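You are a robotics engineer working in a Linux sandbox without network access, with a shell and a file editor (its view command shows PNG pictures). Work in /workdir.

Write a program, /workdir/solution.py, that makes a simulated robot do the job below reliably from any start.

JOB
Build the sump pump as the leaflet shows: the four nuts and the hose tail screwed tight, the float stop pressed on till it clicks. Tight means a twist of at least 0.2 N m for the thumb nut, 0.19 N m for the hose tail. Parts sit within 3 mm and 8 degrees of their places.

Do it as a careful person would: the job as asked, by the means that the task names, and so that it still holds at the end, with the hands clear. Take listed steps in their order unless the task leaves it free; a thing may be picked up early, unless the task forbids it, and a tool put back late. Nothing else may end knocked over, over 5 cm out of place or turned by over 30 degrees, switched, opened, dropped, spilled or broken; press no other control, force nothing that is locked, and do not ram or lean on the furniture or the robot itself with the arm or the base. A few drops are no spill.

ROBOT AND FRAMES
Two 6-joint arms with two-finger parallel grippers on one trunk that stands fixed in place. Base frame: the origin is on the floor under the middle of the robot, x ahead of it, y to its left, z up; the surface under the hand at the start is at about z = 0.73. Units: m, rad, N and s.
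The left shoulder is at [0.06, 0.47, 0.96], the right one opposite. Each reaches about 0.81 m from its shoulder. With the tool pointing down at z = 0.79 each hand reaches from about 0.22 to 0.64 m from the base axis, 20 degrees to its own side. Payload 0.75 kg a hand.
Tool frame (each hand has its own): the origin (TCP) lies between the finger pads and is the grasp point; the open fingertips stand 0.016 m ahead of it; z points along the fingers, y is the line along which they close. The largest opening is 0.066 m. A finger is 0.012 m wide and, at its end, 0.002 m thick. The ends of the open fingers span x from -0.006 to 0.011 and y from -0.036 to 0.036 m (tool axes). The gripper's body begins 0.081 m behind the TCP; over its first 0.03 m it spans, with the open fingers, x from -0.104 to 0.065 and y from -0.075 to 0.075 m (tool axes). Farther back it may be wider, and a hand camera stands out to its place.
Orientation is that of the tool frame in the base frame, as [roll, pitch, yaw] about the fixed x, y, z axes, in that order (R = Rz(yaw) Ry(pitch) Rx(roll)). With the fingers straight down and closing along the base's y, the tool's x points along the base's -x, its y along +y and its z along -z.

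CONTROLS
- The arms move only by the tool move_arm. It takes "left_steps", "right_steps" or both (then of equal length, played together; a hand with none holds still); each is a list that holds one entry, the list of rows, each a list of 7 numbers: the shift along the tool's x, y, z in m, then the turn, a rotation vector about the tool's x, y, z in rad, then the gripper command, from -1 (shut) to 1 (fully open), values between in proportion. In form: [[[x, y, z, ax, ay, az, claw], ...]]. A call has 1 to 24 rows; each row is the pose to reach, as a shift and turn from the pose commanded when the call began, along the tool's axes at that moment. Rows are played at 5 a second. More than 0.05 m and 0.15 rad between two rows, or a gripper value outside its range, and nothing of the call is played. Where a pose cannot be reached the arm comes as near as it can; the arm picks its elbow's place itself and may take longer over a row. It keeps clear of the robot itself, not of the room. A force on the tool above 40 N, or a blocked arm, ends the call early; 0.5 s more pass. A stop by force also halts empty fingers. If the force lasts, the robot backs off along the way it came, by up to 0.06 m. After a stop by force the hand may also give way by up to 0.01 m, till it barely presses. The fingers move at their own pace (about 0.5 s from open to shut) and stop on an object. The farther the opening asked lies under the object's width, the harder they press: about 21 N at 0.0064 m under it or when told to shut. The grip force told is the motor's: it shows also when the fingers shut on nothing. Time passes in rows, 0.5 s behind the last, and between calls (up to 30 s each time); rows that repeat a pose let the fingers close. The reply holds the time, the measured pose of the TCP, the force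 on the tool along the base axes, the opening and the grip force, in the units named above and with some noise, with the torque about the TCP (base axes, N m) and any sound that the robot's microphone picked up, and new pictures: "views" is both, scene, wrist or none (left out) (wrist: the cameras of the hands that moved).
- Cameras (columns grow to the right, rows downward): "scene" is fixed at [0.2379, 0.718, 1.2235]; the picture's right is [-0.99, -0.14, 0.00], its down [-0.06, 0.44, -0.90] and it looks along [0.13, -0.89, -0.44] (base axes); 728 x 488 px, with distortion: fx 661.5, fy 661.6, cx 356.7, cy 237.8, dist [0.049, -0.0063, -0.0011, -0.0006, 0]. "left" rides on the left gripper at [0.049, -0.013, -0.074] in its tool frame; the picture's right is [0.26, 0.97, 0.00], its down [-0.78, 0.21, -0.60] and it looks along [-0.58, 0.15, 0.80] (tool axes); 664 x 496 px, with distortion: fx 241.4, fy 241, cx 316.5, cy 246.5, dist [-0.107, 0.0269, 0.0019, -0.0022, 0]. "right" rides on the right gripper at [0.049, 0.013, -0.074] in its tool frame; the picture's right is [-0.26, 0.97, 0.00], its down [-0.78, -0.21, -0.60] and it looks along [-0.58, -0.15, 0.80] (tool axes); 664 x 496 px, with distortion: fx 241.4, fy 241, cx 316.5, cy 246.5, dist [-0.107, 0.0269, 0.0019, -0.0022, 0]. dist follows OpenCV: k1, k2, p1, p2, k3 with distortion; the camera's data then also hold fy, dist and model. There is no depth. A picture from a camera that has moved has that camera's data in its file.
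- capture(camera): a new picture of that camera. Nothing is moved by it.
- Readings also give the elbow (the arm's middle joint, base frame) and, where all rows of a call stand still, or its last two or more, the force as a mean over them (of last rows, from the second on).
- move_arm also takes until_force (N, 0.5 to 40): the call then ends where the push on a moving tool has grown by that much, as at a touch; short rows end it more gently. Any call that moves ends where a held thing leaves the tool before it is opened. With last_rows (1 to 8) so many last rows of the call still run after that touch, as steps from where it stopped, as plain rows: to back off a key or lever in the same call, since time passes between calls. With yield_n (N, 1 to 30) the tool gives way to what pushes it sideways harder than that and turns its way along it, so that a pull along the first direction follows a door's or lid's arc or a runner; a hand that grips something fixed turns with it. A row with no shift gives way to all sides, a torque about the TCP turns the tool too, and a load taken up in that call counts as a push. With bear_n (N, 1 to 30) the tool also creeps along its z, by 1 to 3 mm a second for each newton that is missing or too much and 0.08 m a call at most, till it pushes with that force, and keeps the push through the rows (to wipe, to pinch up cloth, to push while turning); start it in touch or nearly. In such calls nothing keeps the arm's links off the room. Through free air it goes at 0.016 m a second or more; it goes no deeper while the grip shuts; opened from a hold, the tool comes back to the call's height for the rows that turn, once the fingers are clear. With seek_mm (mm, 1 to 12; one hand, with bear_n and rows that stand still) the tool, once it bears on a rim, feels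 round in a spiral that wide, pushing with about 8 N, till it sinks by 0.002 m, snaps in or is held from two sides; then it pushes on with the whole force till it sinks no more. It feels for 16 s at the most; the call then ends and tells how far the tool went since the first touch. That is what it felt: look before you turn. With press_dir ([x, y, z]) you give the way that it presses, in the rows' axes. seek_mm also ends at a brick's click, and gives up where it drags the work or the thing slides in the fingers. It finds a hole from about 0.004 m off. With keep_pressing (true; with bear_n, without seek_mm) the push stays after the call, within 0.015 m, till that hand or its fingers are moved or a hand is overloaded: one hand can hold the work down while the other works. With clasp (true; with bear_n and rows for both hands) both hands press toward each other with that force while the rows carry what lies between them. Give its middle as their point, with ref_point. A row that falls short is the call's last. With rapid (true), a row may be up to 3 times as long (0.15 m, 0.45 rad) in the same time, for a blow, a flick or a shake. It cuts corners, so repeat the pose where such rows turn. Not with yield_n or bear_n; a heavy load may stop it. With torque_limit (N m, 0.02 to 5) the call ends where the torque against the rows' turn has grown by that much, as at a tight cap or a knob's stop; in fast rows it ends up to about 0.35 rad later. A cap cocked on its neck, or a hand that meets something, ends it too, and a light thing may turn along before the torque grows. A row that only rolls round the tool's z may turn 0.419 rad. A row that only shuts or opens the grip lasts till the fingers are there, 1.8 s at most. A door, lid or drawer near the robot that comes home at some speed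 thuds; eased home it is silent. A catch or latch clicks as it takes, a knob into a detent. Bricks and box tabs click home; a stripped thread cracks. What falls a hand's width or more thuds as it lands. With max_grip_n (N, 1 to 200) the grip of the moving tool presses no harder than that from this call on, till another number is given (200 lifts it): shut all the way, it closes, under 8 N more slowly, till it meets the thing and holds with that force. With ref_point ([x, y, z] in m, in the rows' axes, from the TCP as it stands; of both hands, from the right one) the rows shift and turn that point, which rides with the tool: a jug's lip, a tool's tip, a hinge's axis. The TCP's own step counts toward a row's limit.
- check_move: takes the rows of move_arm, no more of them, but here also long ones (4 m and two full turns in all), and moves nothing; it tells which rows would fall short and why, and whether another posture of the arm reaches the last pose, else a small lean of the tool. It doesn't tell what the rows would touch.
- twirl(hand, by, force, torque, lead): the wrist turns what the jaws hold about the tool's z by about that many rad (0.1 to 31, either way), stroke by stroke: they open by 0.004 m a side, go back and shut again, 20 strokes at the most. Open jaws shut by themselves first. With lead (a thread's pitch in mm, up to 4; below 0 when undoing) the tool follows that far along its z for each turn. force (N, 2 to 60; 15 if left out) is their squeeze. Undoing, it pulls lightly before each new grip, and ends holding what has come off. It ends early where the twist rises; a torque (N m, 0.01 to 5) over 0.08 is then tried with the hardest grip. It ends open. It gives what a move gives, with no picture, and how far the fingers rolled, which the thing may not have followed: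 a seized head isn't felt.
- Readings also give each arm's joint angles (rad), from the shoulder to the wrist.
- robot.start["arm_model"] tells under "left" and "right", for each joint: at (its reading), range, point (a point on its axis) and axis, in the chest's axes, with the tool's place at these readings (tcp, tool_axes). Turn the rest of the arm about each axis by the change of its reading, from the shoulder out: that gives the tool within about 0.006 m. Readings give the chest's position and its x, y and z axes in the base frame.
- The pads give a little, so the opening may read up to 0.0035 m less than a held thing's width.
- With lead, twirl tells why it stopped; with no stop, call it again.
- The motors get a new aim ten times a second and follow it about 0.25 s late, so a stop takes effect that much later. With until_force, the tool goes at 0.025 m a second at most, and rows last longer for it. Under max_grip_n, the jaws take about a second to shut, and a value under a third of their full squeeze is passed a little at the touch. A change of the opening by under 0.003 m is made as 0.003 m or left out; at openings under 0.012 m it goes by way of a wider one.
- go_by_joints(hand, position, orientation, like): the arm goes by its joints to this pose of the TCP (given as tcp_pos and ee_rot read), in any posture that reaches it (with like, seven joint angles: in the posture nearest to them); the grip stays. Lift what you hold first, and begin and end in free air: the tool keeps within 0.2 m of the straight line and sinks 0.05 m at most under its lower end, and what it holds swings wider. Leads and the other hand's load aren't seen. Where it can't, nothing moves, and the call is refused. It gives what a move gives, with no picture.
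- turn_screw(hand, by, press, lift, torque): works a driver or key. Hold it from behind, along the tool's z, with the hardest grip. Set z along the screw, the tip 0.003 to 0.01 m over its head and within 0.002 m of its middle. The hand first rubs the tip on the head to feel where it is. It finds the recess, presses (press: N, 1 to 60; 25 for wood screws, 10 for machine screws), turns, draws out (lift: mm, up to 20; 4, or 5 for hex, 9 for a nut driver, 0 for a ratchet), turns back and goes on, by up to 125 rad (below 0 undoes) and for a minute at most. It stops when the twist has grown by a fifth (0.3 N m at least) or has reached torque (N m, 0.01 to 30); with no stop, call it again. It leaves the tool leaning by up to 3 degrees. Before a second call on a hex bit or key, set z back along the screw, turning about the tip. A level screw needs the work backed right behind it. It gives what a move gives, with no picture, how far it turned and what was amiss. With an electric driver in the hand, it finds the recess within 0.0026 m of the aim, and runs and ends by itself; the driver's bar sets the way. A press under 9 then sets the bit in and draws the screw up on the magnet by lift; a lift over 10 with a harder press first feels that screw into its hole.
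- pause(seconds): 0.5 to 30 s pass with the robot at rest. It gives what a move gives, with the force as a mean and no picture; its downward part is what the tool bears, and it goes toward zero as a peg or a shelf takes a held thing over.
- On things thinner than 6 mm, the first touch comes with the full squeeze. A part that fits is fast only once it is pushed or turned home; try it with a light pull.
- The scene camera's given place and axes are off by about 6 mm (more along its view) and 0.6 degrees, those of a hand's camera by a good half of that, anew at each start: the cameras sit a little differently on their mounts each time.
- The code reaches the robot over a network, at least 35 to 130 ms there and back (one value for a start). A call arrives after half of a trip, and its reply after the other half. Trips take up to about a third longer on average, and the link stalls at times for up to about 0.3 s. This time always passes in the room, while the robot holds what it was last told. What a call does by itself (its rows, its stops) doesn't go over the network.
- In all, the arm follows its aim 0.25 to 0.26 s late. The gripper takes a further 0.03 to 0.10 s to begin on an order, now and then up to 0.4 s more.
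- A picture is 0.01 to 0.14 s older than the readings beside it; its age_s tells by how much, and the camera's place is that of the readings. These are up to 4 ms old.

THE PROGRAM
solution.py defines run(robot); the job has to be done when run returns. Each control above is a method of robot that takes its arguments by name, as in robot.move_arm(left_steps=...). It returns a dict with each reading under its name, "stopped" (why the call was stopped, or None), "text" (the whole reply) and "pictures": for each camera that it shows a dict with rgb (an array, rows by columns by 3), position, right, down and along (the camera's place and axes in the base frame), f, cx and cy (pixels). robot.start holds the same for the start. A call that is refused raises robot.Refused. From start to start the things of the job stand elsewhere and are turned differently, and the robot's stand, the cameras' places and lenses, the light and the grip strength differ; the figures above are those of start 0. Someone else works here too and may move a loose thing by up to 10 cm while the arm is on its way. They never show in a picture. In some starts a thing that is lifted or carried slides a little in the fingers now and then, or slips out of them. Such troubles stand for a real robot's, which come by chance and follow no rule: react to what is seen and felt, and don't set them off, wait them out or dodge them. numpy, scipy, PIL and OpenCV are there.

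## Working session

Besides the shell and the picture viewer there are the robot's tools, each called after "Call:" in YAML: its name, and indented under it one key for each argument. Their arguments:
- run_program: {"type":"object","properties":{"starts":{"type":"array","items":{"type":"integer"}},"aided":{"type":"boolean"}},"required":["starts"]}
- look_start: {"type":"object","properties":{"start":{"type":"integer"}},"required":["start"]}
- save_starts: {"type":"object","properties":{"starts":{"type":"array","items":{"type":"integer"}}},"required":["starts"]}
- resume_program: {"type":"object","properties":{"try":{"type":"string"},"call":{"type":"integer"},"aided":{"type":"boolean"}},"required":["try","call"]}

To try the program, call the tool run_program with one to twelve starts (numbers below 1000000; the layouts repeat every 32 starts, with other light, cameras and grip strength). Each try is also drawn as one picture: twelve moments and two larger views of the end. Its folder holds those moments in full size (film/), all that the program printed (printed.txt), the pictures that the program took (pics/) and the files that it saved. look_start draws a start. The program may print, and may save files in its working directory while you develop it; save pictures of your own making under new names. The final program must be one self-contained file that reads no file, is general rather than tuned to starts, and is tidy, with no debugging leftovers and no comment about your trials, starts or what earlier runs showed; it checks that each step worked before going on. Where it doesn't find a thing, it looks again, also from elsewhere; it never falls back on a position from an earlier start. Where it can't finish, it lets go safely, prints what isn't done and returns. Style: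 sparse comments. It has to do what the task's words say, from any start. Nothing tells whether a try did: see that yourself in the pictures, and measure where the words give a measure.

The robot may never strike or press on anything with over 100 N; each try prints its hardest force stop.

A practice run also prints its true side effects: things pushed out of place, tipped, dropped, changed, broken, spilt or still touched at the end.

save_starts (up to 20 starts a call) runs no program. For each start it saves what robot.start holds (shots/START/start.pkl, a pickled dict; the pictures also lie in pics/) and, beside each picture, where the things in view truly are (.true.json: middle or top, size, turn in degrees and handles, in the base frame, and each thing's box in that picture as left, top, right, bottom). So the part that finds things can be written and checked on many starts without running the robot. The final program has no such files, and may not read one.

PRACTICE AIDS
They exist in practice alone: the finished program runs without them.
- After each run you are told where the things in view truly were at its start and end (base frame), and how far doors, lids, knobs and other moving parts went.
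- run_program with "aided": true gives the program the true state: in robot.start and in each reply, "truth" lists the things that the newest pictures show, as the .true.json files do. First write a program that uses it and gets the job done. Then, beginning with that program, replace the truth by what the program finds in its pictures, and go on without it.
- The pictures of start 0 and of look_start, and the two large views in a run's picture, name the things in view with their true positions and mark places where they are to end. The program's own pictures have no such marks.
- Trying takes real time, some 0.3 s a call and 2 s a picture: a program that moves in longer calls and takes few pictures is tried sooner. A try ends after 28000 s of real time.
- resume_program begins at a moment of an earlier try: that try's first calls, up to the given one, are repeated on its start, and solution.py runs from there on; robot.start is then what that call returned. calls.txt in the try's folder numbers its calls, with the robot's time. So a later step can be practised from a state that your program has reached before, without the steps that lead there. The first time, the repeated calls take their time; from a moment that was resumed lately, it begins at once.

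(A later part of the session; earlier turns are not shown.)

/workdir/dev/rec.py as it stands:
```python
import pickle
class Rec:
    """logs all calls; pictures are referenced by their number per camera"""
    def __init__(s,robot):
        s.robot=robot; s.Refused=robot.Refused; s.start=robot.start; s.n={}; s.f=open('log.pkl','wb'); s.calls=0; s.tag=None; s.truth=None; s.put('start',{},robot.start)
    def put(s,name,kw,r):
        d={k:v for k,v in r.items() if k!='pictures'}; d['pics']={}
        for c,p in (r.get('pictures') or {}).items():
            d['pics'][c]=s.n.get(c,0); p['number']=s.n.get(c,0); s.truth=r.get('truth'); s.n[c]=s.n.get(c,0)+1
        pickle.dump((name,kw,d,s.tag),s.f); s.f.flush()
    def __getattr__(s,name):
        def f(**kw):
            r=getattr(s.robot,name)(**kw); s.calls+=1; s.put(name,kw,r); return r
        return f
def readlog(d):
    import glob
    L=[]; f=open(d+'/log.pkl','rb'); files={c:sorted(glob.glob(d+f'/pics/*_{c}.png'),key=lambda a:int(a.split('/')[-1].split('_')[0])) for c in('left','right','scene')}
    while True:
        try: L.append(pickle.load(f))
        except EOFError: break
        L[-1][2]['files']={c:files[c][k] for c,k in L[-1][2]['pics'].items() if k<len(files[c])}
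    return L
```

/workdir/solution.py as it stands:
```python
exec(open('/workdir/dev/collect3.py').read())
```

```bash
cd /workdir; cat runs/035_start0/log.txt | cut -c1-210 | head -70; cat runs/034_start0/solution.py; tail -45 runs/034_start0/log.txt | cut -c1-200
```

```text
[556]   see pump foot 0.75 86 [0.4,0.7,-0.1] [0.1,0.1,-0.5] | err -4.4,-2.9,1.0 tilt 0.5/0
[559]   held t 748.10 [-0.4,-0.,7.] y axis 20.14 [-3.0, -1.3, 0.7] [0.09, 0.01, -0.04] 24.60 None
[560]    !! right stopped in row 6 (right hand): the torque grew by the amount asked; the commanded pose is now the measured one ['stopped in row 6 (right hand): the torque grew by the amount asked; the command
[560] z8 limit 0.15 t 750.70 [-0.4,-0.1,7.4] y axis 5.87 [0.3, 0.2, -1.2] [-0.02, 0.06, -0.2] 24.90 stopped in row 6 (right hand):
[565]   held t 756.30 [0.6,0.4,8.] y axis 20.37 [0.5, -0.1, -0.2] [-0.11, -0.05, -0.09] 24.60 None
[566]    !! right stopped in row 7 (right hand): the torque grew by the amount asked; the commanded pose is now the measured one ['stopped in row 7 (right hand): the torque grew by the amount asked; the command
[566] z8 limit 0.2 t 759.00 [-0.2,-0.1,8.] y axis 4.76 [1.0, 0.2, 0.4] [-0.02, 0.05, -0.18] 24.90 stopped in row 7 (right hand):
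[571]   held t 764.50 [-0.1,0.3,7.9] y axis 20.27 [3.4, 3.5, 0.4] [-0.19, 0.12, -0.08] 24.60 None
[572] z8 limit 0.25 t 769.10 [-0.6,-0.2,8.2] y axis -19.20 [3.2, 2.5, 0.0] [0.04, -0.12, 0.22] 24.60 None
[574]    truth [([0.427, -0.158, 0.794], -90.0, 0), ([0.475, -0.209, 0.811], -140.0, 0)]
[577]   held t 774.80 [0.1,-0.3,1.7] y axis 19.98 [2.9, 1.8, 0.6] [0.1, -0.03, 0.04] 24.60 None
[578]    !! right stopped in row 3 (right hand): the torque grew by the amount asked; the commanded pose is now the measured one ['stopped in row 3 (right hand): the torque grew by the amount asked; the command
[578] z3 limit 0.15 t 775.90 [0.5,-0.2,1.7] y axis 17.63 [1.3, 0.6, -0.1] [-0.01, 0.05, -0.23] 24.60 stopped in row 3 (right hand):
[583]   held t 780.70 [0.2,-0.1,3.] y axis 19.97 [-1.1, -0.1, 1.1] [0.04, 0.02, 0.03] 24.60 None
[584]    !! right stopped in row 6 (right hand): the torque grew by the amount asked; the commanded pose is now the measured one ['stopped in row 6 (right hand): the torque grew by the amount asked; the command
[584] z3 limit 0.2 t 783.50 [-0.1,-0.3,2.9] y axis 2.94 [1.3, 0.8, 0.1] [0.0, 0.04, -0.16] 24.90 stopped in row 6 (right hand):
[589]   held t 789.00 [-0.,-0.2,2.8] y axis 20.20 [-2.3, -1.6, 0.1] [0.05, -0.02, 0.06] 24.60 None
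[590] z3 limit 0.25 t 793.80 [0.5,-0.8,2.9] y axis -19.68 [2.0, 1.9, 0.0] [-0.01, 0.08, 0.21] 24.60 None
[592]    truth [([0.427, -0.158, 0.794], -90.0, 0), ([0.474, -0.21, 0.811], -142.0, 0)]
[595]   held t 799.50 [0.8,0.1,-0.7] y axis 20.15 [0.5, -1.9, -0.3] [0.04, -0.06, 0.05] 24.40 None
[596]    !! right stopped in row 7 (right hand): the torque grew by the amount asked; the commanded pose is now the measured one ['stopped in row 7 (right hand): the torque grew by the amount asked; the command
[596] z-1 limit 0.15 t 802.50 [-0.2,-0.4,-0.9] y axis -0.24 [0.4, -0.1, -2.8] [0.04, -0.08, -0.14] 24.90 stopped in row 7 (right hand):
[601]   held t 807.80 [-0.1,-0.6,-0.5] y axis 20.20 [-1.1, 0.6, -0.9] [-0.07, 0.01, -0.05] 24.40 None
[602]    !! right stopped in row 7 (right hand): the torque grew by the amount asked; the commanded pose is now the measured one ['stopped in row 7 (right hand): the torque grew by the amount asked; the command
[602] z-1 limit 0.2 t 810.50 [0.9,-0.7,-0.9] y axis 1.23 [0.5, 0.8, 1.0] [0.0, 0.09, -0.16] 24.90 stopped in row 7 (right hand):
[607]   held t 816.20 [-0.2,-0.5,-1.1] y axis 20.21 [1.5, -0.4, -0.3] [-0.05, -0.02, -0.08] 24.40 None
[608] z-1 limit 0.25 t 820.90 [1.1,-1.1,-1.2] y axis -19.68 [2.1, 2.5, -2.2] [0.02, -0.11, 0.15] 24.90 None
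[610]    truth [([0.427, -0.158, 0.794], -90.0, 0), ([0.474, -0.21, 0.811], -143.0, 0)]
exec(open('/workdir/dev/put1.py').read())
def run(robot):
    b=restore(Handler,robot,'/workdir/runs/030_start0/ck_held.pkl'); robot=b.robot
    arm=b.arms[0]; p=arm.load; goal=b.foot.T@shift(np.array([*STUDS[0],50])*MM)@pose(rot(Z*45*DEG))
    def show(tag,pt=TIP):
        r=arm.reply; log(tag,'t',r['t'],apply(inv(goal)@arm.T,pt)/MM,'y axis',heading((inv(goal)@arm.T)[:3,1])/DEG-90,r['right_wrist_force'],r['right_moment'],r['right_grip_width']*1e3)
    def tr():
        arm.picture(); log('   truth',[(t['centre'],t['yaw'],t['tilt']) for t in robot.truth if t['name']=='thumb nut' and t['centre'][2]>.79 or t['name']=='pump foot'],time.time()-t0)
    held=inv(grip(25.5,8)[0]@pose(DOWN)@shift(-TIP)); t0=time.time()
    def at(a,h): return goal@shift(Z*h)@pose(rot(Z*a*DEG))@inv(held)
    tr(); arm.follow([at(a,.002) for a in np.linspace(15,-30,6)],touching=True); show('fwd'); tr()
    h=.005; tight=0
    for k in range(45):
        A=[-35,-12,12,35,35,35,35,12,-12,-35,-35]; O=[.032]*5+[0]*6
        arm.follow([at(a,h) for a in A],O,touching=True,rapid=True); show(f'stroke {k}'); h=max(h-.0002,0)
        if abs(arm.reply['right_moment'][2])>.2: tight+=1
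        if k%5==0 or tight: tr()
        if tight==1: checkpoint(b,'tight')
        if tight>3: break
    arm.clasp(.032); arm.go(at(0,.03)); tr()
    checkpoint(b,'nut')
[512]    truth [([0.427, -0.157, 0.794], -90.0, 0), ([0.474, -0.209, 0.816], 132.0, 0)] 49.00
[513] stroke 6 t 653.60 [0.5,-1.,11.1] y axis -34.98 [1.4, 2.5, -0.8] [-0.02, 0.05, 0.06] 24.90
[514] stroke 7 t 656.60 [0.,-0.5,11.3] y axis -34.90 [0.9, 2.0, -2.8] [-0.03, -0.01, 0.07] 24.60
[515] stroke 8 t 659.60 [0.7,-1.2,10.6] y axis -34.88 [2.0, 3.1, -1.2] [-0.09, 0.14, 0.08] 24.90
[516] stroke 9 t 662.60 [0.5,-0.9,11.] y axis -34.75 [1.9, 1.5, -1.8] [-0.08, 0.05, 0.08] 24.60
[517] stroke 10 t 665.60 [0.2,-0.9,10.2] y axis -35.11 [0.6, 2.0, -1.0] [0.0, 0.03, 0.06] 24.90
[518]    truth [([0.427, -0.157, 0.794], -90.0, 0), ([0.474, -0.209, 0.815], 153.0, 0)] 80.44
[519] stroke 11 t 668.60 [0.4,-1.,10.5] y axis -35.00 [1.8, 1.9, -0.5] [-0.09, 0.13, 0.1] 24.40
[520] stroke 12 t 671.60 [0.9,-1.2,9.6] y axis -35.09 [1.0, 2.9, -0.2] [0.03, 0.07, 0.06] 24.90
[521] stroke 13 t 674.60 [1.1,-1.4,10.1] y axis -35.09 [0.3, 1.7, 0.8] [-0.04, 0.14, 0.06] 24.40
[522] stroke 14 t 677.60 [0.6,-1.1,9.8] y axis -35.16 [1.6, 3.0, -1.1] [-0.07, 0.2, 0.07] 24.90
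[523] stroke 15 t 680.50 [0.9,-1.2,10.] y axis -35.02 [1.8, 1.6, -0.8] [-0.06, 0.16, 0.06] 24.60
[524]    truth [([0.427, -0.157, 0.794], -90.0, 0), ([0.474, -0.209, 0.814], 171.0, 0)] 115.98
[525] stroke 16 t 683.60 [0.9,-1.3,9.4] y axis -34.76 [0.9, 0.8, 0.1] [-0.03, 0.05, 0.05] 24.90
[526] stroke 17 t 686.60 [1.1,-1.5,9.1] y axis -34.80 [-1.0, 1.4, -1.5] [-0.03, 0.07, 0.09] 24.40
[527] stroke 18 t 689.60 [1.4,-1.6,8.8] y axis -35.10 [-0.6, 1.5, -1.6] [0.05, -0.15, 0.1] 24.90
[528] stroke 19 t 692.50 [1.,-1.5,9.3] y axis -35.09 [0.8, 2.1, 0.6] [-0.03, 0.14, 0.04] 24.40
[529] stroke 20 t 695.50 [1.,-1.3,9.] y axis -34.92 [0.2, 0.3, -2.5] [-0.02, -0.15, 0.08] 24.90
[530]    truth [([0.427, -0.157, 0.794], -90.0, 0), ([0.474, -0.209, 0.813], -167.0, 0)] 155.05
[531] stroke 21 t 698.60 [0.8,-1.2,9.] y axis -35.05 [1.0, 1.7, -1.6] [-0.05, 0.2, 0.06] 24.60
[532] stroke 22 t 701.60 [1.4,-1.5,8.7] y axis -35.11 [-0.5, 0.0, 0.8] [-0.07, -0.06, 0.11] 24.90
[533] stroke 23 t 704.50 [1.5,-1.4,8.4] y axis -35.01 [-1.4, 0.6, -1.2] [-0.02, -0.13, 0.07] 24.60
[534] stroke 24 t 707.50 [1.,-1.3,7.9] y axis -34.90 [-0.3, 0.8, -2.2] [-0.05, -0.05, 0.07] 24.90
[535] stroke 25 t 710.50 [1.2,-1.4,7.8] y axis -35.23 [2.1, 0.8, 0.1] [-0.05, 0.2, 0.05] 24.60
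[536]    truth [([0.427, -0.158, 0.794], -90.0, 0), ([0.474, -0.209, 0.812], -148.0, 0)] 202.10
[537] stroke 26 t 713.60 [1.2,-1.2,8.1] y axis -34.99 [1.9, 2.8, 0.7] [-0.07, 0.23, 0.04] 24.90
[538] stroke 27 t 716.50 [1.,-1.3,7.8] y axis -35.02 [0.9, 1.4, -0.3] [-0.11, 0.16, 0.1] 24.40
[539] stroke 28 t 719.50 [0.5,-0.9,8.1] y axis -35.00 [1.6, 0.4, -1.1] [-0.09, 0.08, 0.03] 24.90
[540] stroke 29 t 722.50 [1.2,-1.3,7.4] y axis -35.42 [1.2, 2.4, 0.3] [-0.04, 0.2, 0.03] 24.40
[541] stroke 30 t 725.50 [1.3,-1.2,8.] y axis -34.37 [-0.5, -0.3, -1.2] [-0.03, -0.12, 0.3] 24.90
[542]    truth [([0.427, -0.157, 0.794], -90.0, 0), ([0.475, -0.209, 0.811], -128.0, 0)] 246.83
[542] checkpoint tight call 542
[543] stroke 31 t 728.50 [3.7,-2.7,7.4] y axis -34.79 [-0.1, -0.5, 0.4] [-0.07, 0.1, 0.2] 24.60
[544]    truth [([0.427, -0.157, 0.794], -90.0, 0), ([0.475, -0.209, 0.811], -137.0, 0)] 255.56
[544] checkpoint tight call 544
[545] stroke 32 t 731.60 [3.5,-2.6,7.6] y axis -34.91 [0.7, -0.9, -0.6] [-0.1, 0.03, 0.26] 24.60
[546]    truth [([0.427, -0.157, 0.794], -90.0, 0), ([0.475, -0.209, 0.811], -137.0, 0)] 265.66
[547] stroke 33 t 734.80 [2.5,-2.,7.9] y axis -34.73 [1.4, 1.3, -1.7] [-0.02, 0.01, 0.24] 24.60
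[548]    truth [([0.427, -0.157, 0.794], -90.0, 0), ([0.475, -0.209, 0.811], -138.0, 0)] 276.10
[549] stroke 34 t 737.90 [1.7,-1.5,7.4] y axis -34.88 [2.2, 0.8, -1.1] [-0.02, 0.1, 0.2] 24.60
[550]    truth [([0.427, -0.157, 0.794], -90.0, 0), ([0.475, -0.209, 0.811], -138.0, 0)] 285.62
[551] stroke 35 t 740.90 [2.3,-1.8,7.9] y axis -34.99 [1.2, 0.6, 0.8] [-0.02, 0.08, 0.21] 24.60
[552]    truth [([0.427, -0.157, 0.794], -90.0, 0), ([0.475, -0.209, 0.811], -139.0, 0)] 295.38
[555]    truth [([0.427, -0.157, 0.794], -90.0, 0), ([0.475, -0.209, 0.811], -139.0, 0)] 300.27
[555] checkpoint nut call 555
```

```bash
cd /workdir; for r in 031 032 033; do echo "== $r"; sed -n 3,30p runs/${r}_start0/solution.py | cut -c1-260; cut -c1-330 runs/${r}_start0/log.txt | tail -14; done
```

```text
== 031
    b=restore(Handler,robot,'/workdir/runs/030_start0/ck_held.pkl'); robot=b.robot
    arm=b.arms[0]; p=arm.load; goal=b.foot.T@shift(np.array([*STUDS[0],50])*MM)
    def show(tag):
        r=arm.reply; log(tag,'t',r['t'],gap(goal,arm.T@p.held)[:3]/MM,'y axis',heading((inv(b.foot.T)@arm.T)[:3,1])/DEG,'q5',arm.q[5],r['right_wrist_force'],r['right_moment'],r['right_grip_width']); note(arm,r)
    arm.go(arm.T); show('start')
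    for k in range(4):
        arm.read(robot.twirl(hand='right',by=9,force=15,lead=1.0,torque=.25)); show('twirl')
        v=arm.picture(); f=b.see(v,p,arm.T@p.held,.001); log('nut',gap(goal,f.T)[:3]/MM)
[504]   see thumb nut 0.20 99 [2.7,-0.8,1.5] [-0.4,0.9,0.] | err -6.2,-12.4,3.6 tilt 0.4/0
[504] nut [8.5,0.6,7.9]
[505] twirl t 715.00 [12.1,-25.3,43.3] y axis 54.19 q5 2.77 [-2.6, -1.5, 1.0] [0.03, -0.01, -0.02] 0.07
[505]    !! right the force on the tool passed its limit at 45 N (the readings are from after the stop); the commanded pose is now the measured one ['stops so far: 1, the hardest at 45 N', 'stopped: the force on the tool passed its limit at 45 N (the readings are from after the stop); the commanded pose is now the measured one',
[506]   see thumb nut 0.28 99 [-0.,0.3,-0.5] [-0.3,0.2,-0.] | err -31.5,-15.3,38.5 tilt 5.6/0
[506] nut [12.3,-25.1,42.8]
[507] twirl t 719.30 [12.4,-24.,43.1] y axis 54.31 q5 2.77 [-0.3, 0.4, -0.3] [0.01, 0.01, 0.03] 0.00
[507]    !! right the jaws are shut, and hold nothing ['stops so far: 1, the hardest at 45 N', 'fingers rolled: 0.0', 'strokes: 0', 'stopped: the jaws are shut, and hold nothing']
[508]   see thumb nut 0.39 41 [0.9,3.1,0.5] [-1.,0.3,0.] | err -28.4,-18.0,39.2 tilt 5.6/0
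[508] nut [14.9,-22.,43.5]
[509] twirl t 721.60 [12.4,-23.9,43.2] y axis 54.31 q5 2.77 [-0.7, -0.6, 0.2] [0.0, 0.02, 0.05] 0.00
[509]    !! right the jaws are shut, and hold nothing ['stops so far: 1, the hardest at 45 N', 'fingers rolled: 0.0', 'strokes: 0', 'stopped: the jaws are shut, and hold nothing']
[510]   see thumb nut 0.39 40 [1.1,3.,0.5] [-1.1,0.2,0.] | err -28.4,-18.1,39.4 tilt 5.7/0
[510] nut [15.,-22.,43.7]
== 032
    b=restore(Handler,robot,'/workdir/runs/030_start0/ck_held.pkl'); robot=b.robot
    arm=b.arms[0]; p=arm.load; goal=b.foot.T@shift(np.array([*STUDS[0],50])*MM)
    def show(tag):
        r=arm.reply; log(tag,'t',r['t'],gap(goal,arm.T@p.held)[:3]/MM,'y axis',heading((inv(b.foot.T)@arm.T)[:3,1])/DEG,r['right_wrist_force'],r['right_moment'],r['right_grip_width']*1e3)
    held=inv(grip(25.5,8)[0]@pose(DOWN)@shift(-TIP))
    def at(a,h): return goal@shift(Z*h)@pose(rot(Z*(a+45)*DEG))@inv(held)
    h=.005; t0=time.time()
    for k in range(40):
        arm.follow([at(a,h-.0025) for a in np.linspace(heading((inv(b.foot.T)@arm.T)[:3,1])/DEG-135,-28,8)]+[at(-28,h-.0025)],touching=True); show(f'fwd {k}')
        if abs(arm.reply['right_moment'][2])>.3: break
        arm.clasp(.032)
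        arm.follow([at(a,h) for a in np.linspace(-28,28,8)]+[at(28,h)]); show('   back')
        if k%4==3:
            v=arm.picture(); look_base(b,v,b.foot,.001); goal=b.foot.T@shift(np.array([*STUDS[0],50])*MM); f=b.see(v,p,goal@shift(Z*h),.0005,.01,.002); h=gap(goal,f.T)[2]; log('nut',gap(goal,f.T)[:3]/MM,[(t['centre'],t['yaw']) for t in robot.truth if t['name']
        arm.clasp(0)
    checkpoint(b,'nut')
[659]    back t 923.60 [4.4,-6.6,-10.1] y axis 169.67 [-0.6, -0.3, 0.6] [-0.01, 0.02, -0.01] 31.90
[661]    !! right stopped in row 11 (right hand): the held thing left the tool; the commanded pose is now the measured one ['stopped in row 11 (right hand): the held thing left the tool; the commanded pose is now the measured one']
[661] fwd 37 t 927.80 [15.5,3.9,-11.1] y axis 127.76 [0.8, -0.3, 0.2] [-0.01, 0.05, 0.0] 0.00
[664]    back t 932.80 [5.4,-6.8,-10.1] y axis 169.85 [-2.0, -1.8, 0.6] [0.01, -0.03, 0.03] 31.90
[666]    !! right stopped in row 8 (right hand): the held thing left the tool; the commanded pose is now the measured one ['stopped in row 8 (right hand): the held thing left the tool; the commanded pose is now the measured one']
[666] fwd 38 t 936.40 [12.3,6.5,-10.] y axis 141.74 [0.8, 0.8, 0.3] [-0.03, 0.02, -0.01] 0.00
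[669]    back t 941.70 [5.,-6.4,-10.] y axis 169.59 [-3.3, -1.7, 1.4] [0.02, -0.01, -0.03] 31.90
[671]    !! right stopped in row 6 (right hand): the held thing left the tool; the commanded pose is now the measured one ['stopped in row 6 (right hand): the held thing left the tool; the commanded pose is now the measured one']
[671] fwd 39 t 944.90 [10.6,6.6,-10.5] y axis 152.12 [0.0, 0.0, 0.3] [0.01, 0.01, -0.05] 0.00
[674]    back t 950.60 [3.9,-5.2,-10.5] y axis 169.81 [-0.5, -1.2, -0.4] [0.02, 0.03, -0.06] 31.90
[675]   see pump foot 0.19 298 [2.,3.,-0.8] [0.6,-1.5,-0.4] | err -4.5,-2.2,-4.4 tilt 6.1/0
[675]   see thumb nut 0.17 87 [0.4,0.5,1.8] [-0.2,0.,-0.] | err 11.6,-1.5,2.2 tilt 4.4/0
[675] nut [0.3,0.5,1.2] [([0.471, -0.214, 0.812], -74.0)] 683.48
[676] checkpoint nut call 676
== 033
    b=restore(Handler,robot,'/workdir/runs/030_start0/ck_held.pkl'); robot=b.robot
    arm=b.arms[0]; p=arm.load; goal=b.foot.T@shift(np.array([*STUDS[0],50])*MM)@pose(rot(Z*45*DEG))
    def show(tag,pt=TIP):
        r=arm.reply; log(tag,'t',r['t'],apply(inv(goal)@arm.T,pt)/MM,'y axis',heading((inv(goal)@arm.T)[:3,1])/DEG-90,r['right_wrist_force'],r['right_moment'],r['right_grip_width']*1e3)
    def tr():
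        arm.picture(); log('   truth',[(t['centre'],t['yaw'],t['tilt']) for t in robot.truth if t['name']=='thumb nut' and t['centre'][2]>.79])
    held=inv(grip(25.5,8)[0]@pose(DOWN)@shift(-TIP))
    def at(a,h): return goal@shift(Z*h)@pose(rot(Z*a*DEG))@inv(held)
    tr(); arm.follow([at(a,.002) for a in np.linspace(15,-30,6)],touching=True); show('fwd'); tr()
    arm.clasp(.032); arm.load=p.held=None; arm.go(at(-30,.02)); 
    C=np.array([7.7,0,16.2])*MM
    R=rot(Y*12*DEG)@DOWN
    C=min((np.array([x,0,16.2])*MM for x in (-2.3,7.7)),key=lambda c:(R@c)[2]); log(C*1e3)
    def cr(a,h,r=.008): return goal@pose(R,np.array([r*np.cos(a),-r*np.sin(a),h]))@shift(-C)
    arm.go(cr(0,.026),0,hold=1); show('above',C)
    arm.go(cr(0,.015),touching=True,pace=.003); show('touch',C)
    for k in range(8):
        top=apply(inv(goal)@arm.T,C)[2]
        arm.follow([cr(a,top-.004) for a in np.linspace(0,2*np.pi,13)[1:]],touching=True); show('crank',C); tr()
    arm.go(cr(0,.026)); checkpoint(b,'cranked')
[512]    truth [([0.475, -0.208, 0.817], 173.0, 0)]
[513] crank t 647.50 [1.9,1.4,18.3] y axis 0.66 [0.1, 1.8, 2.6] [-0.02, 0.07, -0.01] 0.00
[514]    truth [([0.475, -0.208, 0.817], 173.0, 0)]
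[515] crank t 650.50 [1.8,1.3,18.4] y axis 0.93 [0.6, 1.8, 2.0] [-0.01, 0.08, -0.05] 0.00
[516]    truth [([0.475, -0.208, 0.817], 173.0, 0)]
[517] crank t 653.60 [1.8,1.4,18.4] y axis 0.92 [-1.2, 2.0, 3.1] [-0.04, 0.13, 0.04] 0.00
[518]    truth [([0.475, -0.208, 0.817], 173.0, 0)]
[519] crank t 656.70 [1.9,1.6,18.4] y axis 0.86 [0.7, 1.2, 2.1] [-0.02, 0.13, -0.02] 0.00
[520]    truth [([0.475, -0.208, 0.817], 173.0, 0)]
[521] crank t 659.70 [1.9,1.5,18.4] y axis 0.83 [-2.1, 1.3, 3.7] [-0.04, 0.11, -0.01] 0.00
[522]    truth [([0.475, -0.208, 0.817], 173.0, 0)]
[523] crank t 662.80 [1.9,1.4,18.4] y axis 0.91 [-0.3, 1.7, 2.7] [-0.02, 0.07, -0.03] 0.00
[524]    truth [([0.475, -0.208, 0.817], 172.0, 0)]
[525] checkpoint cranked call 525
```

```bash
cd /workdir; for r in 026 027 028 029 030; do echo "== $r"; sed -n 3,30p runs/${r}_start0/solution.py | cut -c1-260; done; grep -n "seal" -A12 runs/029_start0/log.txt | cut -c1-150 | head -60
```

```text
== 026
    b=restore(Handler,robot,'/workdir/runs/025_start0/ck_impeller.pkl'); p=get(b,SEAL); arm=b.arms[0]
    for k,(g,tilt,roll,ws) in enumerate(((grip(59,-1),0,0,(.055,.05)),(grip(59,-1),0,0,(.045,)),(grip(5,0,(0,27)),0,0,(0,)),(grip(5,0,(0,27)),0,-12,(0,)))):
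        held=inv(g[0]@pose(rot(X*roll*DEG)@rot(Y*tilt*DEG)@DOWN)@shift(-TIP)); c,tool,op=b.stance(arm,p,p.T,held,g[1],.04,b.things(p)); log('---',k,c)
        arm.travel(lifted(tool,.04),b.things(),op); T=tool@held
        for h,sp in((.015,.005),(0,.0015)):
            T=p.T=b.see(arm.picture(),p,T,sp).T; tool=T@inv(held); arm.go(lifted(tool,h),pace=.006); arm.settle(lifted(tool,h),TIP,.0007,3)
        for w in ws:
            arm.clasp(w); log('w',arm.width*1e3,arm.reply['right_grip_force']); b.see(arm.picture(),p,T,.001)
        p.held=inv(arm.T)@T; arm.load=p; at=arm.T; arm.go(lifted(at,.025),pace=.005); log('w',arm.width*1e3,arm.reply['right_grip_force']); h=p.held; b.see_load(arm,arm.picture(),.002,.1); p.held=h
        arm.go(at,pace=.005); b.release(arm,op); p.T=T
== 027
    b=restore(Handler,robot,'/workdir/runs/025_start0/ck_impeller.pkl'); p=get(b,SEAL)
    cas=fitted(b,CASING); imp=fitted(b,IMPELLER); imp.T=b.foot.T@shift(Z*.0262)
    arm,home,opening=fetch(b,p,cas,shift(Z*(.0191+.006)),.035)
    goal=cas.T@home
    arm.travel(lifted(goal,.05)@inv(p.held),b.things())
    for h,sp in((.03,.004),(.004,.001)):
        v=arm.picture(); b.see_load(arm,v,.001,.06); look_base(b,v,cas,sp); goal=cas.T@home
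        log('tilt of load',gap(goal,arm.T@p.held)[3:]/DEG)
        arm.settle(lifted(goal,h)@inv(p.held),p.held[:3,3],tries=3)
    v=arm.picture(); b.see_load(arm,v,.001,.06); look_base(b,v,cas,.001); goal=cas.T@home
    arm.settle(lifted(goal,.002)@inv(p.held),p.held[:3,3],tries=3)
    b.lower(arm,goal,-.005,.002)
    b.see_load(arm,arm.picture(),.001,.06)
    checkpoint(b,'sealheld')
    b.release(arm,.010,.04)
    v=arm.picture(); look_base(b,v,cas,.001); f=b.see(v,p,cas.T@shift(Z*.0191),.002,.06)
    log('RESULT',gap(cas.T,f.T)[:3]/MM,angle(f.axis,Z)/DEG); p.T=f.T; p.fitted=True
    v=b.look(arm,p.middle,.14); f=b.see(v,p,cas.T@shift(Z*.0191),.002,.06)
    checkpoint(b,'seal')
== 028
    b=restore(Handler,robot,'/workdir/runs/025_start0/ck_impeller.pkl'); p=get(b,SEAL)
    cas=fitted(b,CASING); imp=fitted(b,IMPELLER); imp.T=b.foot.T@shift(Z*.0262)
    arm,home,opening=fetch(b,p,cas,shift(Z*(.0191+.036)),.01); home=shift(-Z*.030)@home
    goal=cas.T@home
    arm.travel(lifted(goal,.05)@inv(p.held),b.things())
    for h,sp in((.03,.004),(.004,.001)):
        v=arm.picture(); b.see_load(arm,v,.001,.06); look_base(b,v,cas,sp); goal=cas.T@home
        log('tilt of load',gap(goal,arm.T@p.held)[3:]/DEG)
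        arm.settle(lifted(goal,h)@inv(p.held),p.held[:3,3],tries=3)
    v=arm.picture(); b.see_load(arm,v,.001,.06); look_base(b,v,cas,.001); goal=cas.T@home
    arm.settle(lifted(goal,.002)@inv(p.held),p.held[:3,3],tries=3)
    b.lower(arm,goal,-.005,.002)
    b.see_load(arm,arm.picture(),.001,.06)
    checkpoint(b,'sealheld')
    b.release(arm,.010,.04)
    v=arm.picture(); look_base(b,v,cas,.001); f=b.see(v,p,cas.T@shift(Z*.0191),.002,.06)
    log('RESULT',gap(cas.T,f.T)[:3]/MM,angle(f.axis,Z)/DEG); p.T=f.T; p.fitted=True
    v=b.look(arm,p.middle,.14); f=b.see(v,p,cas.T@shift(Z*.0191),.002,.06)
    checkpoint(b,'seal')
== 029
    b=restore(Handler,robot,'/workdir/runs/028_start0/ck_seal.pkl')
    cas=fitted(b,CASING); fitted(b,SEAL).T=cas.T@shift(Z*.0191)
    put(b,get(b,MOTOR),b.foot,shift(Z*.042),.020,.038)
    for k,at in enumerate(STUDS):
        put(b,get(b,WASHER),b.foot,shift(np.array([*at,48.5])*MM),.0125,floor=-.003)
        checkpoint(b,f'washer{k}')
== 030
    b=restore(Handler,robot,'/workdir/runs/029_start0/ck_washer0.pkl')
    for k,at in list(enumerate(STUDS))[1:]:
        put(b,get(b,WASHER),b.foot,shift(np.array([*at,52])*MM),.009,floor=-.003)
        checkpoint(b,f'washer{k}')
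    arm=put(b,get(b,NUT),b.foot,shift(np.array([*STUDS[0],50])*MM),.0107,release=False,floor=.002)
```

```bash
cd /workdir; cut -c1-150 runs/030_start0/log.txt | head -42; echo ...;  cut -c1-170 runs/036_start0/log.txt | head -75 | tail -62
```

```text
[359] plan stud washer 2.13 right 24.00 0.32 1.21
[362]   see stud washer 0.83 43 [-2.,0.2,-2.9] [0.,-0.2,-0.] | err -1.1,-1.7,-2.9 tilt 0.2/0
[367]   see stud washer 0.82 61 [0.2,-0.1,0.5] [-0.,-0.3,0.] | err -0.9,-1.6,-2.4 tilt 0.5/0
[369] at [-0.1,-0.1,-0.5]
[370] grip 16.80 17.80 21.10
[372]   see stud washer 0.83 42 [0.5,-0.2,1.1] [-0.9,-0.6,0.] | err -1.1,-2.2,-1.8 tilt 1.3/2
[374]   see stud washer 0.68 43 [0.1,0.3,0.1] [0.2,0.3,-0.] | err -6.0,-1.3,0.3 tilt 1.0/2
[374]   see pump foot 0.62 123 [-1.4,0.4,1.] [-0.,0.,-0.1] | err -5.2,-0.2,1.9 tilt 0.7/0
[377]   see stud washer 0.66 43 [-0.,-0.1,-0.1] [-0.6,0.8,0.] | err -5.5,-0.4,0.2 tilt 1.1/1
[377]   see pump foot 0.63 115 [-0.5,0.6,0.1] [0.2,0.,0.1] | err -4.7,0.2,2.0 tilt 0.7/0
[382]   start [-0.3,-0.9,13.7] [-0.2,0.1,0.2]
[383]   lower 10.73 [0.8,-0.4,13.6] [-2.5, -1.1, -0.1]
[384]   lower 7.73 [1.4,0.3,7.2] [-5.2, -2.5, -0.1]
[385]   lower 4.73 [0.7,-0.5,1.8] [-6.1, -3.1, 0.8]
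[386]   lower 1.73 [0.3,-0.6,1.5] [-3.1, -1.6, 5.0]
[387]   lower -1.00 [0.5,-0.3,1.5] [1.8, 3.5, 2.4]
[388]   lower -3.00 [0.4,-0.3,1.4] [-6.5, -3.5, 5.7]
[389]   see stud washer 0.72 38 [-0.1,-0.,0.] [-0.1,0.1,-0.] | err -4.5,-0.8,0.1 tilt 0.5/1
[393]   see pump foot 0.68 152 [-1.,0.6,0.] [0.,0.2,-0.1] | err -4.1,1.1,2.0 tilt 0.6/0
[393]   see stud washer 0.67 38 [-1.8,0.4,-4.3] [0.,0.3,-0.] | err -2.3,-0.8,3.1 tilt 0.7/0
[393] RESULT stud washer 1.38 [-46.7,48.3,49.2] 0.66
[393] checkpoint washer call 393
[393] checkpoint washer1 call 393
[393] plan stud washer 0.08 right 0.00 0.00 0.08
[397]   see stud washer 0.88 43 [-2.9,0.7,-2.6] [-0.,-0.1,-0.] | err -2.0,-2.2,-2.6 tilt 0.1/0
[402]   see stud washer 0.88 61 [0.4,-0.4,0.4] [-0.1,-0.2,0.] | err -1.5,-2.0,-2.2 tilt 0.2/0
[405] at [0.2,0.4,-1.]
[406] grip 16.80 17.80 21.30
[408]   see stud washer 0.76 42 [0.7,-0.1,0.9] [-1.,-1.1,0.] | err -1.3,-1.2,-3.3 tilt 1.6/2
[410]   see stud washer 0.62 41 [-0.,-0.,-0.2] [0.2,0.1,0.] | err -6.5,-0.5,-2.2 tilt 0.9/2
[410]   see pump foot 0.78 289 [4.3,-2.3,-1.3] [0.2,0.3,0.1] | err -6.6,-3.4,0.7 tilt 0.5/0
[413]   see stud washer 0.64 42 [0.3,0.,-0.2] [0.,0.7,0.] | err -6.7,-0.4,-2.4 tilt 1.2/2
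[413]   see pump foot 0.83 249 [0.3,-0.1,-0.2] [0.,0.2,-0.1] | err -6.7,-3.7,0.5 tilt 0.5/0
[418]   start [0.8,0.5,10.8] [0.3,-0.3,-0.1]
[419]   lower 7.85 [-0.2,1.3,6.9] [0.1, -0.6, 3.3]
[420]   lower 4.85 [-0.4,1.1,6.8] [-1.5, -2.2, 8.1]
[421]   lower 1.85 [-0.3,0.6,6.2] [-1.1, -1.9, 8.3]
[422]   lower -1.00 [0.1,0.1,3.6] [-1.0, -2.2, 7.9]
[423]   wiggle 1.50 [0.9,-0.1,1.1] [1.9, 2.4, -1.0]
[424]   lower -1.00 [0.7,-0.2,1.] [-0.2, -0.3, 11.0]
[425]   lower -3.00 [0.7,-0.4,0.9] [-1.8, -2.1, 12.4]
[426]   see stud washer 0.30 22 [-2.1,-1.7,-0.9] [0.4,0.2,0.] | err -1.8,1.3,-6.9 tilt 0.7/88
...
[583]   lower 22.67 [-0.7,-0.4,22.8] [0.1, -0.3, 0.2]
[584]   lower 19.67 [-0.1,-1.1,20.7] [-0.2, 0.7, 1.4]
[585]   lower 16.67 [0.4,-0.3,17.4] [0.6, 0.9, 1.3]
[586]   lower 14.00 [-0.1,-0.1,14.3] [0.0, -0.1, 0.5]
[587]   lower 8.27 [0.2,-0.,9.2] [-0.4, 0.5, 0.1]
[588]   lower 2.27 [-0.2,-0.9,2.8] [0.8, -0.4, 1.0]
[589]   lower -1.00 [2.1,-1.3,2.] [-1.9, -1.6, 7.6]
[590]   wiggle 1.50 [2.,-1.4,2.1] [-3.3, -3.8, 5.9]
[591]   lower -1.00 [2.2,-0.4,2.1] [-0.3, -3.3, 3.0]
[592]   wiggle 3.00 [2.3,-1.1,1.8] [-2.6, -3.4, 7.1]
[593]   lower -1.00 [2.2,-1.6,1.8] [-2.5, -2.0, 4.0]
[594]   see check valve 0.54 12 [-0.6,-0.,-0.6] [0.,-0.4,-0.] | err -6.4,-4.4,1.6 tilt 1.8/3
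[598]   see pump foot 0.77 194 [-0.1,0.1,0.] [0.,-0.1,-0.] | err -4.1,-4.1,0.4 tilt 0.6/0
[598]   see check valve 0.46 33 [-3.5,1.1,-1.4] [-0.5,-1.1,0.] | err -6.9,-3.9,5.5 tilt 3.5/0
[598] RESULT check valve 1.79 [87.5,0.9,42.2] 3.50
[598] checkpoint valve call 598
[599]    truth [([0.427, -0.157, 0.794], -90.0, 0, [0.24, 0.136, 0.105]), ([0.428, -0.25, 0.809], -5.0, 0, [0.019, 0.019, 0.034])]
[599] plan switch float 0.02 right 0.00 0.00 0.01
[602]   see switch float 0.81 167 [-9.6,-2.6,2.6] [-0.2,-0.5,-0.] | err -10.0,-1.5,2.7 tilt 0.5/0
[605]   see switch float 0.75 246 [-0.,-0.2,0.1] [-0.1,0.1,0.] | err -10.0,-1.7,2.8 tilt 0.5/0
[608] at [-0.,0.1,-0.1]
[609] grip 40.30 42.00 21.50
[611]   see switch float 0.75 218 [0.8,-0.9,0.3] [-0.1,-0.2,0.] | err -9.9,-1.1,3.2 tilt 1.2/1
[614]   see switch float 0.78 219 [-0.1,-0.2,-0.3] [-0.4,0.4,0.] | err -3.7,-2.0,-0.5 tilt 1.6/1
[614]   see pump foot 0.64 137 [-1.6,-0.9,-1.4] [-0.1,0.5,0.3] | err -4.9,-2.7,-1.0 tilt 0.1/0
[617]   see switch float 0.79 219 [0.,-0.1,-0.1] [-0.1,0.,-0.] | err -4.0,-1.9,-1.2 tilt 0.5/1
[617]   see pump foot 0.56 118 [0.4,1.3,-1.3] [-0.,-0.3,0.3] | err -3.6,-2.9,-2.5 tilt 0.4/0
[622]   start [-1.1,-1.3,80.3] [-0.2,0.2,-0.1]
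[623]   lower 77.28 [0.3,-1.3,74.4] [-1.8, -0.3, 3.1]
[624]   lower 74.28 [0.8,-1.,74.1] [-0.5, -0.2, 3.3]
[625]   lower 74.00 [0.2,-0.8,70.2] [0.6, 0.7, 1.3]
[626]   lower 64.24 [0.6,-0.6,61.2] [0.4, -1.2, 0.6]
[627]   lower 58.24 [0.2,-0.6,54.7] [-0.6, 0.7, 1.6]
[628]   lower 52.24 [-0.1,-0.4,47.8] [0.7, 1.2, 0.6]
[629]   lower 46.24 [-0.2,-0.3,42.7] [0.5, -0.7, 1.0]
[630]   lower 40.24 [0.4,-0.7,37.9] [0.5, 0.5, 0.7]
[631]   lower 34.24 [0.3,-0.2,31.7] [-0.2, 1.0, 0.1]
[632]   lower 28.24 [-0.2,-0.5,25.3] [-1.4, -0.3, 0.2]
[633]   lower 22.24 [-0.3,0.2,20.6] [0.2, -0.4, 0.0]
[634]   lower 16.24 [0.4,-0.2,14.7] [-0.1, 0.4, 1.1]
[635]   lower 10.24 [-0.1,-0.2,8.4] [-1.1, -1.2, 0.9]
[636]   lower 4.24 [-0.1,-0.1,3.8] [0.2, -0.2, 1.3]
[637]   lower -1.76 [-0.,-0.1,2.7] [-2.6, -2.9, 8.5]
[638]   lower -4.00 [0.4,-0.2,2.6] [-2.7, -2.5, 10.3]
[639]   wiggle 1.50 [1.3,-0.5,2.7] [-2.2, -1.6, 11.3]
[640]   lower -3.29 [2.1,-0.5,2.4] [-2.0, -0.9, 11.0]
[641]   wiggle 3.00 [1.4,-0.,2.7] [1.0, 0.7, 3.9]
[642]   lower -3.31 [1.9,-0.3,2.4] [-2.7, -2.2, 10.6]
[643]   wiggle 3.00 [1.3,-0.1,2.7] [0.7, 1.2, 2.7]
[644]   lower -3.29 [2.,-0.4,2.5] [-1.6, -2.7, 7.2]
[645]   see switch float 0.79 199 [-0.2,0.1,0.5] [-0.,0.2,-0.] | err -3.8,-2.6,-0.4 tilt 0.7/0
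[649]   see pump foot 0.50 88 [0.4,-0.9,-0.1] [-0.1,0.2,1.3] | err -5.5,-3.6,-3.1 tilt 0.2/0
[649]   see switch float 0.80 157 [-0.2,0.5,-0.9] [0.2,-0.1,0.] | err -4.2,-2.4,-0.4 tilt 0.8/0
[649] RESULT switch float 2.45 [-98.,-1.1,10.] 0.84
[649] checkpoint float call 649
[650]    truth [([0.428, -0.157, 0.794], -90.0, 0, [0.24, 0.136, 0.105]), ([0.428, -0.064, 0.78], 30.0, 0, [0.042, 0.042, 0.036])]
[650] plan float stop 0.01 right 0.00 0.00 0.01
[653]   see float stop 0.66 43 [1.3,3.8,2.5] [-0.2,-0.2,0.] | err -8.8,-2.0,2.4 tilt 0.3/0
[657]   see float stop 0.64 63 [-0.2,-0.3,-0.1] [-0.2,-0.3,0.] | err -8.9,-2.3,2.3 tilt 0.7/0
[661] at [-0.7,-0.6,-0.2]
[662] grip 16.80 17.80 21.10
[664]   see float stop 0.72 41 [0.6,0.9,0.2] [0.3,-0.,0.] | err -8.7,-1.9,2.4 tilt 1.1/1
```

```bash
cd /workdir; sed -n 76,103p runs/036_start0/log.txt | cut -c1-200; grep -h '!!' runs/*/log.txt | grep -o "\[.*\]$" | sed 's/^\[[0-9]*\] *//; s/[0-9][0-9]*/N/g' | cut -c1-170 | sort | uniq -c | sort -rn | head -14; python3 - <<'E'
import sys; sys.path.insert(0,'dev')
from rec import *
L=readlog('runs/036_start0')
ks=set()
for n,kw,d,t in L:
    ks|=set(d)
    if 'snap' in d.get('text',''): print(repr(d['text']), {k:v for k,v in d.items() if 'snap' in str(v) and k!='text'})
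print(ks)
E
```

```text
[666]   see float stop 0.76 41 [-0.1,-0.,0.1] [-0.1,-0.2,-0.] | err -3.9,-1.4,-0.7 tilt 0.4/1
[666]   see pump foot 0.53 84 [-1.8,-0.1,-5.] [1.1,1.,-0.7] | err -5.5,-2.0,-8.0 tilt 1.4/0
[669]   see float stop 0.50 42 [1.,0.,0.3] [0.1,-5.,-0.] | err -3.5,-2.0,-0.8 tilt 7.4/10
[669]   see pump foot 0.31 115 [1.,-3.,0.2] [0.3,0.5,0.9] | err -8.1,-3.6,-9.3 tilt 2.1/0
[672]    !! right None ['heard: snap']
[674]   start [5.,-2.4,12.] [0.1,-0.6,0.]
[675]   lower 9.01 [5.3,-2.6,11.8] [1.2, 2.4, 18.1]
[676]   lower 6.01 [4.6,-1.9,7.7] [2.7, 3.2, 18.2]
[677]   lower 3.01 [4.,-1.8,5.] [1.7, 1.6, 18.2]
[678]   lower 3.00 [3.6,-1.7,4.8] [-1.3, 0.9, 14.0]
[679]   lower 3.00 [3.7,-1.8,4.2] [2.2, 3.7, 18.4]
[681]   wiggle 1.50 [-4.8,1.5,-16.1] [7.1, 8.1, 5.1]
[682]   see float stop 0.30 26 [0.3,-0.3,0.1] [0.6,1.3,-0.] | err -9.5,-8.5,-33.9 tilt 4.4/0
[682] checkpoint held call 682
[683]    truth [([0.427, -0.157, 0.794], -90.0, 0, [0.24, 0.136, 0.105]), ([0.427, -0.064, 0.845], -159.0, 0, [0.018, 0.018, 0.016])]
[684] press 0 [-8.2,4.5,-19.1] [-3.0, -2.2, -1.2] 10.90
[685] press 4 [-8.1,4.2,-19.] [-5.2, -2.5, -10.3] 10.90
[686] press 8 [-8.,4.1,-19.] [-5.9, -4.2, -5.6] 10.90
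[687] press 12 [-7.7,3.9,-19.1] [-9.3, -7.9, -2.8] 10.90
[688] press 16 [-7.3,3.7,-20.] [-8.5, -7.4, 1.8] 10.90
[689] press 20 [-7.3,3.3,-22.4] [-11.9, -9.8, 17.1] 10.40
[690] press 24 [-6.9,2.8,-22.6] [-10.4, -8.2, 20.4] 10.10
[691] press 28 [-6.3,2.2,-23.7] [-7.6, -6.3, 23.2] 10.10
[693]    truth [([0.428, -0.157, 0.794], -90.0, 0, [0.24, 0.136, 0.105]), ([0.427, -0.064, 0.845], -160.0, 0, [0.018, 0.018, 0.016])]
[696]    truth [([0.428, -0.157, 0.794], -90.0, 0, [0.24, 0.136, 0.105]), ([0.427, -0.064, 0.845], -160.0, 0, [0.018, 0.018, 0.016])]
[696] plan hose tail 0.08 right 0.00 0.05 0.03
[699]   see hose tail 0.62 158 [2.4,-0.8,-0.7] [-0.2,1.1,0.] | err -5.1,-2.0,-0.6 tilt 1.1/0
[704]   see hose tail 0.62 220 [0.1,0.2,0.5] [0.1,0.1,0.] | err -5.3,-1.9,-0.1 tilt 1.2/0
     12 !! right stopped in row N (right hand): the force on the tool passed its limit at N N (the readings are from after the stop); the commanded pose is now the measured one [
      6 !! right stopped in row N (right hand): the torque grew by the amount asked; the commanded pose is now the measured one ['stopped in row N (right hand): the torque grew b
      5 !! right stopped in row N (right hand): the held thing left the tool; the commanded pose is now the measured one ['stopped in row N (right hand): the held thing left the 
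      4 !! right None ['stops so far: N, the hardest at N N']
      2 !! right the jaws are shut, and hold nothing ['stops so far: N, the hardest at N N', 'fingers rolled: N.N', 'strokes: N', 'stopped: the jaws are shut, and hold nothing']
      1 !! right the twist at the wrist rose to the torque asked for ['fingers rolled: N.N', 'strokes: N', 'stopped: the twist at the wrist rose to the torque asked for']
      1 !! right the force on the tool passed its limit at N N (the readings are from after the stop); the commanded pose is now the measured one ['stops so far: N, the hardest a
      1 !! right None ['heard: snap']
      1 !! right None ["right hand out of reach, approached as far as the arm can: row N (row N: the arm would meet the robot's body; short by N.N m and N.N rad)"]
      1 !! left None ['left hand out of reach, approached as far as the arm can: row N (row N: the arm is stretched; short by N.N m and N.N rad)']
"t: 905.6\nleft_tcp_pos: [0.3258, 0.4725, 0.9897]\nleft_ee_rot: [-3.114, 0.016, -3.114]\nleft_wrist_force: [-0.5, 0.0, 0.2]\nleft_moment: [-0.03, -0.02, 0.02]\nleft_grip_width: 0.0319\nleft_grip_force: 0.1\nleft_joint angles: [-0.03, -0.286, 0.0, 2.11, 0.028, 1.304, -0.01]\nleft_elbow: [0.0331, 0.4689, 1.2649]\nright_tcp_pos: [0.429, -0.0525, 0.8552]\nright_ee_rot: [-3.073, 0.007, -2.339]\nright_wrist_force: [4.0, 6.0, 15.5]\nright_moment: [-0.05, 0.07, 0.02]\nright_grip_width: 0.0171\nright_grip_force: 20.5\nright_joint angles: [0.871, 0.838, 0.0, 0.941, -0.07, 1.361, 0.084]\nright_elbow: [0.2291, -0.2689, 1.1159]\nright joints allow a turn about the tool's z of: [2.967, -3.142]\nchest position: [-0.0001, 0.0001, 0.9601]\nchest axes: [[1.0, 0.0, 0.0001], [0.0, 1.0, -0.0001], [-0.0001, 0.0001, 1.0]]\nheard: snap" {'heard': 'snap'}
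{'right_moment', 'right_grip_width', 'stopped in row 2 (right hand)', 'right_wrist_force', 'stopped in row 15 (right hand)', 'pics', 'left_moment', 'taken', 'right_mean force', 'right_ee_rot', 'left_mean force', 'stopped in row 3 (right hand)', 'arm_model', 'stopped in row 11 (right hand)', "right joints allow a turn about the tool's z of", 'left_grip_width', 'left_elbow', 't', 'left_joint angles', 'left_wrist_force', 'right_joint angles', 'left_tcp_pos', 'heard', 'chest axes', 'chest position', 'left_grip_force', 'text', 'left_ee_rot', 'stopped in row 10 (right hand)', 'stops so far', 'stopped', 'right_elbow', 'files', 'right_tcp_pos', 'stopped in row 12 (right hand)', 'truth', 'right_grip_force'}
```

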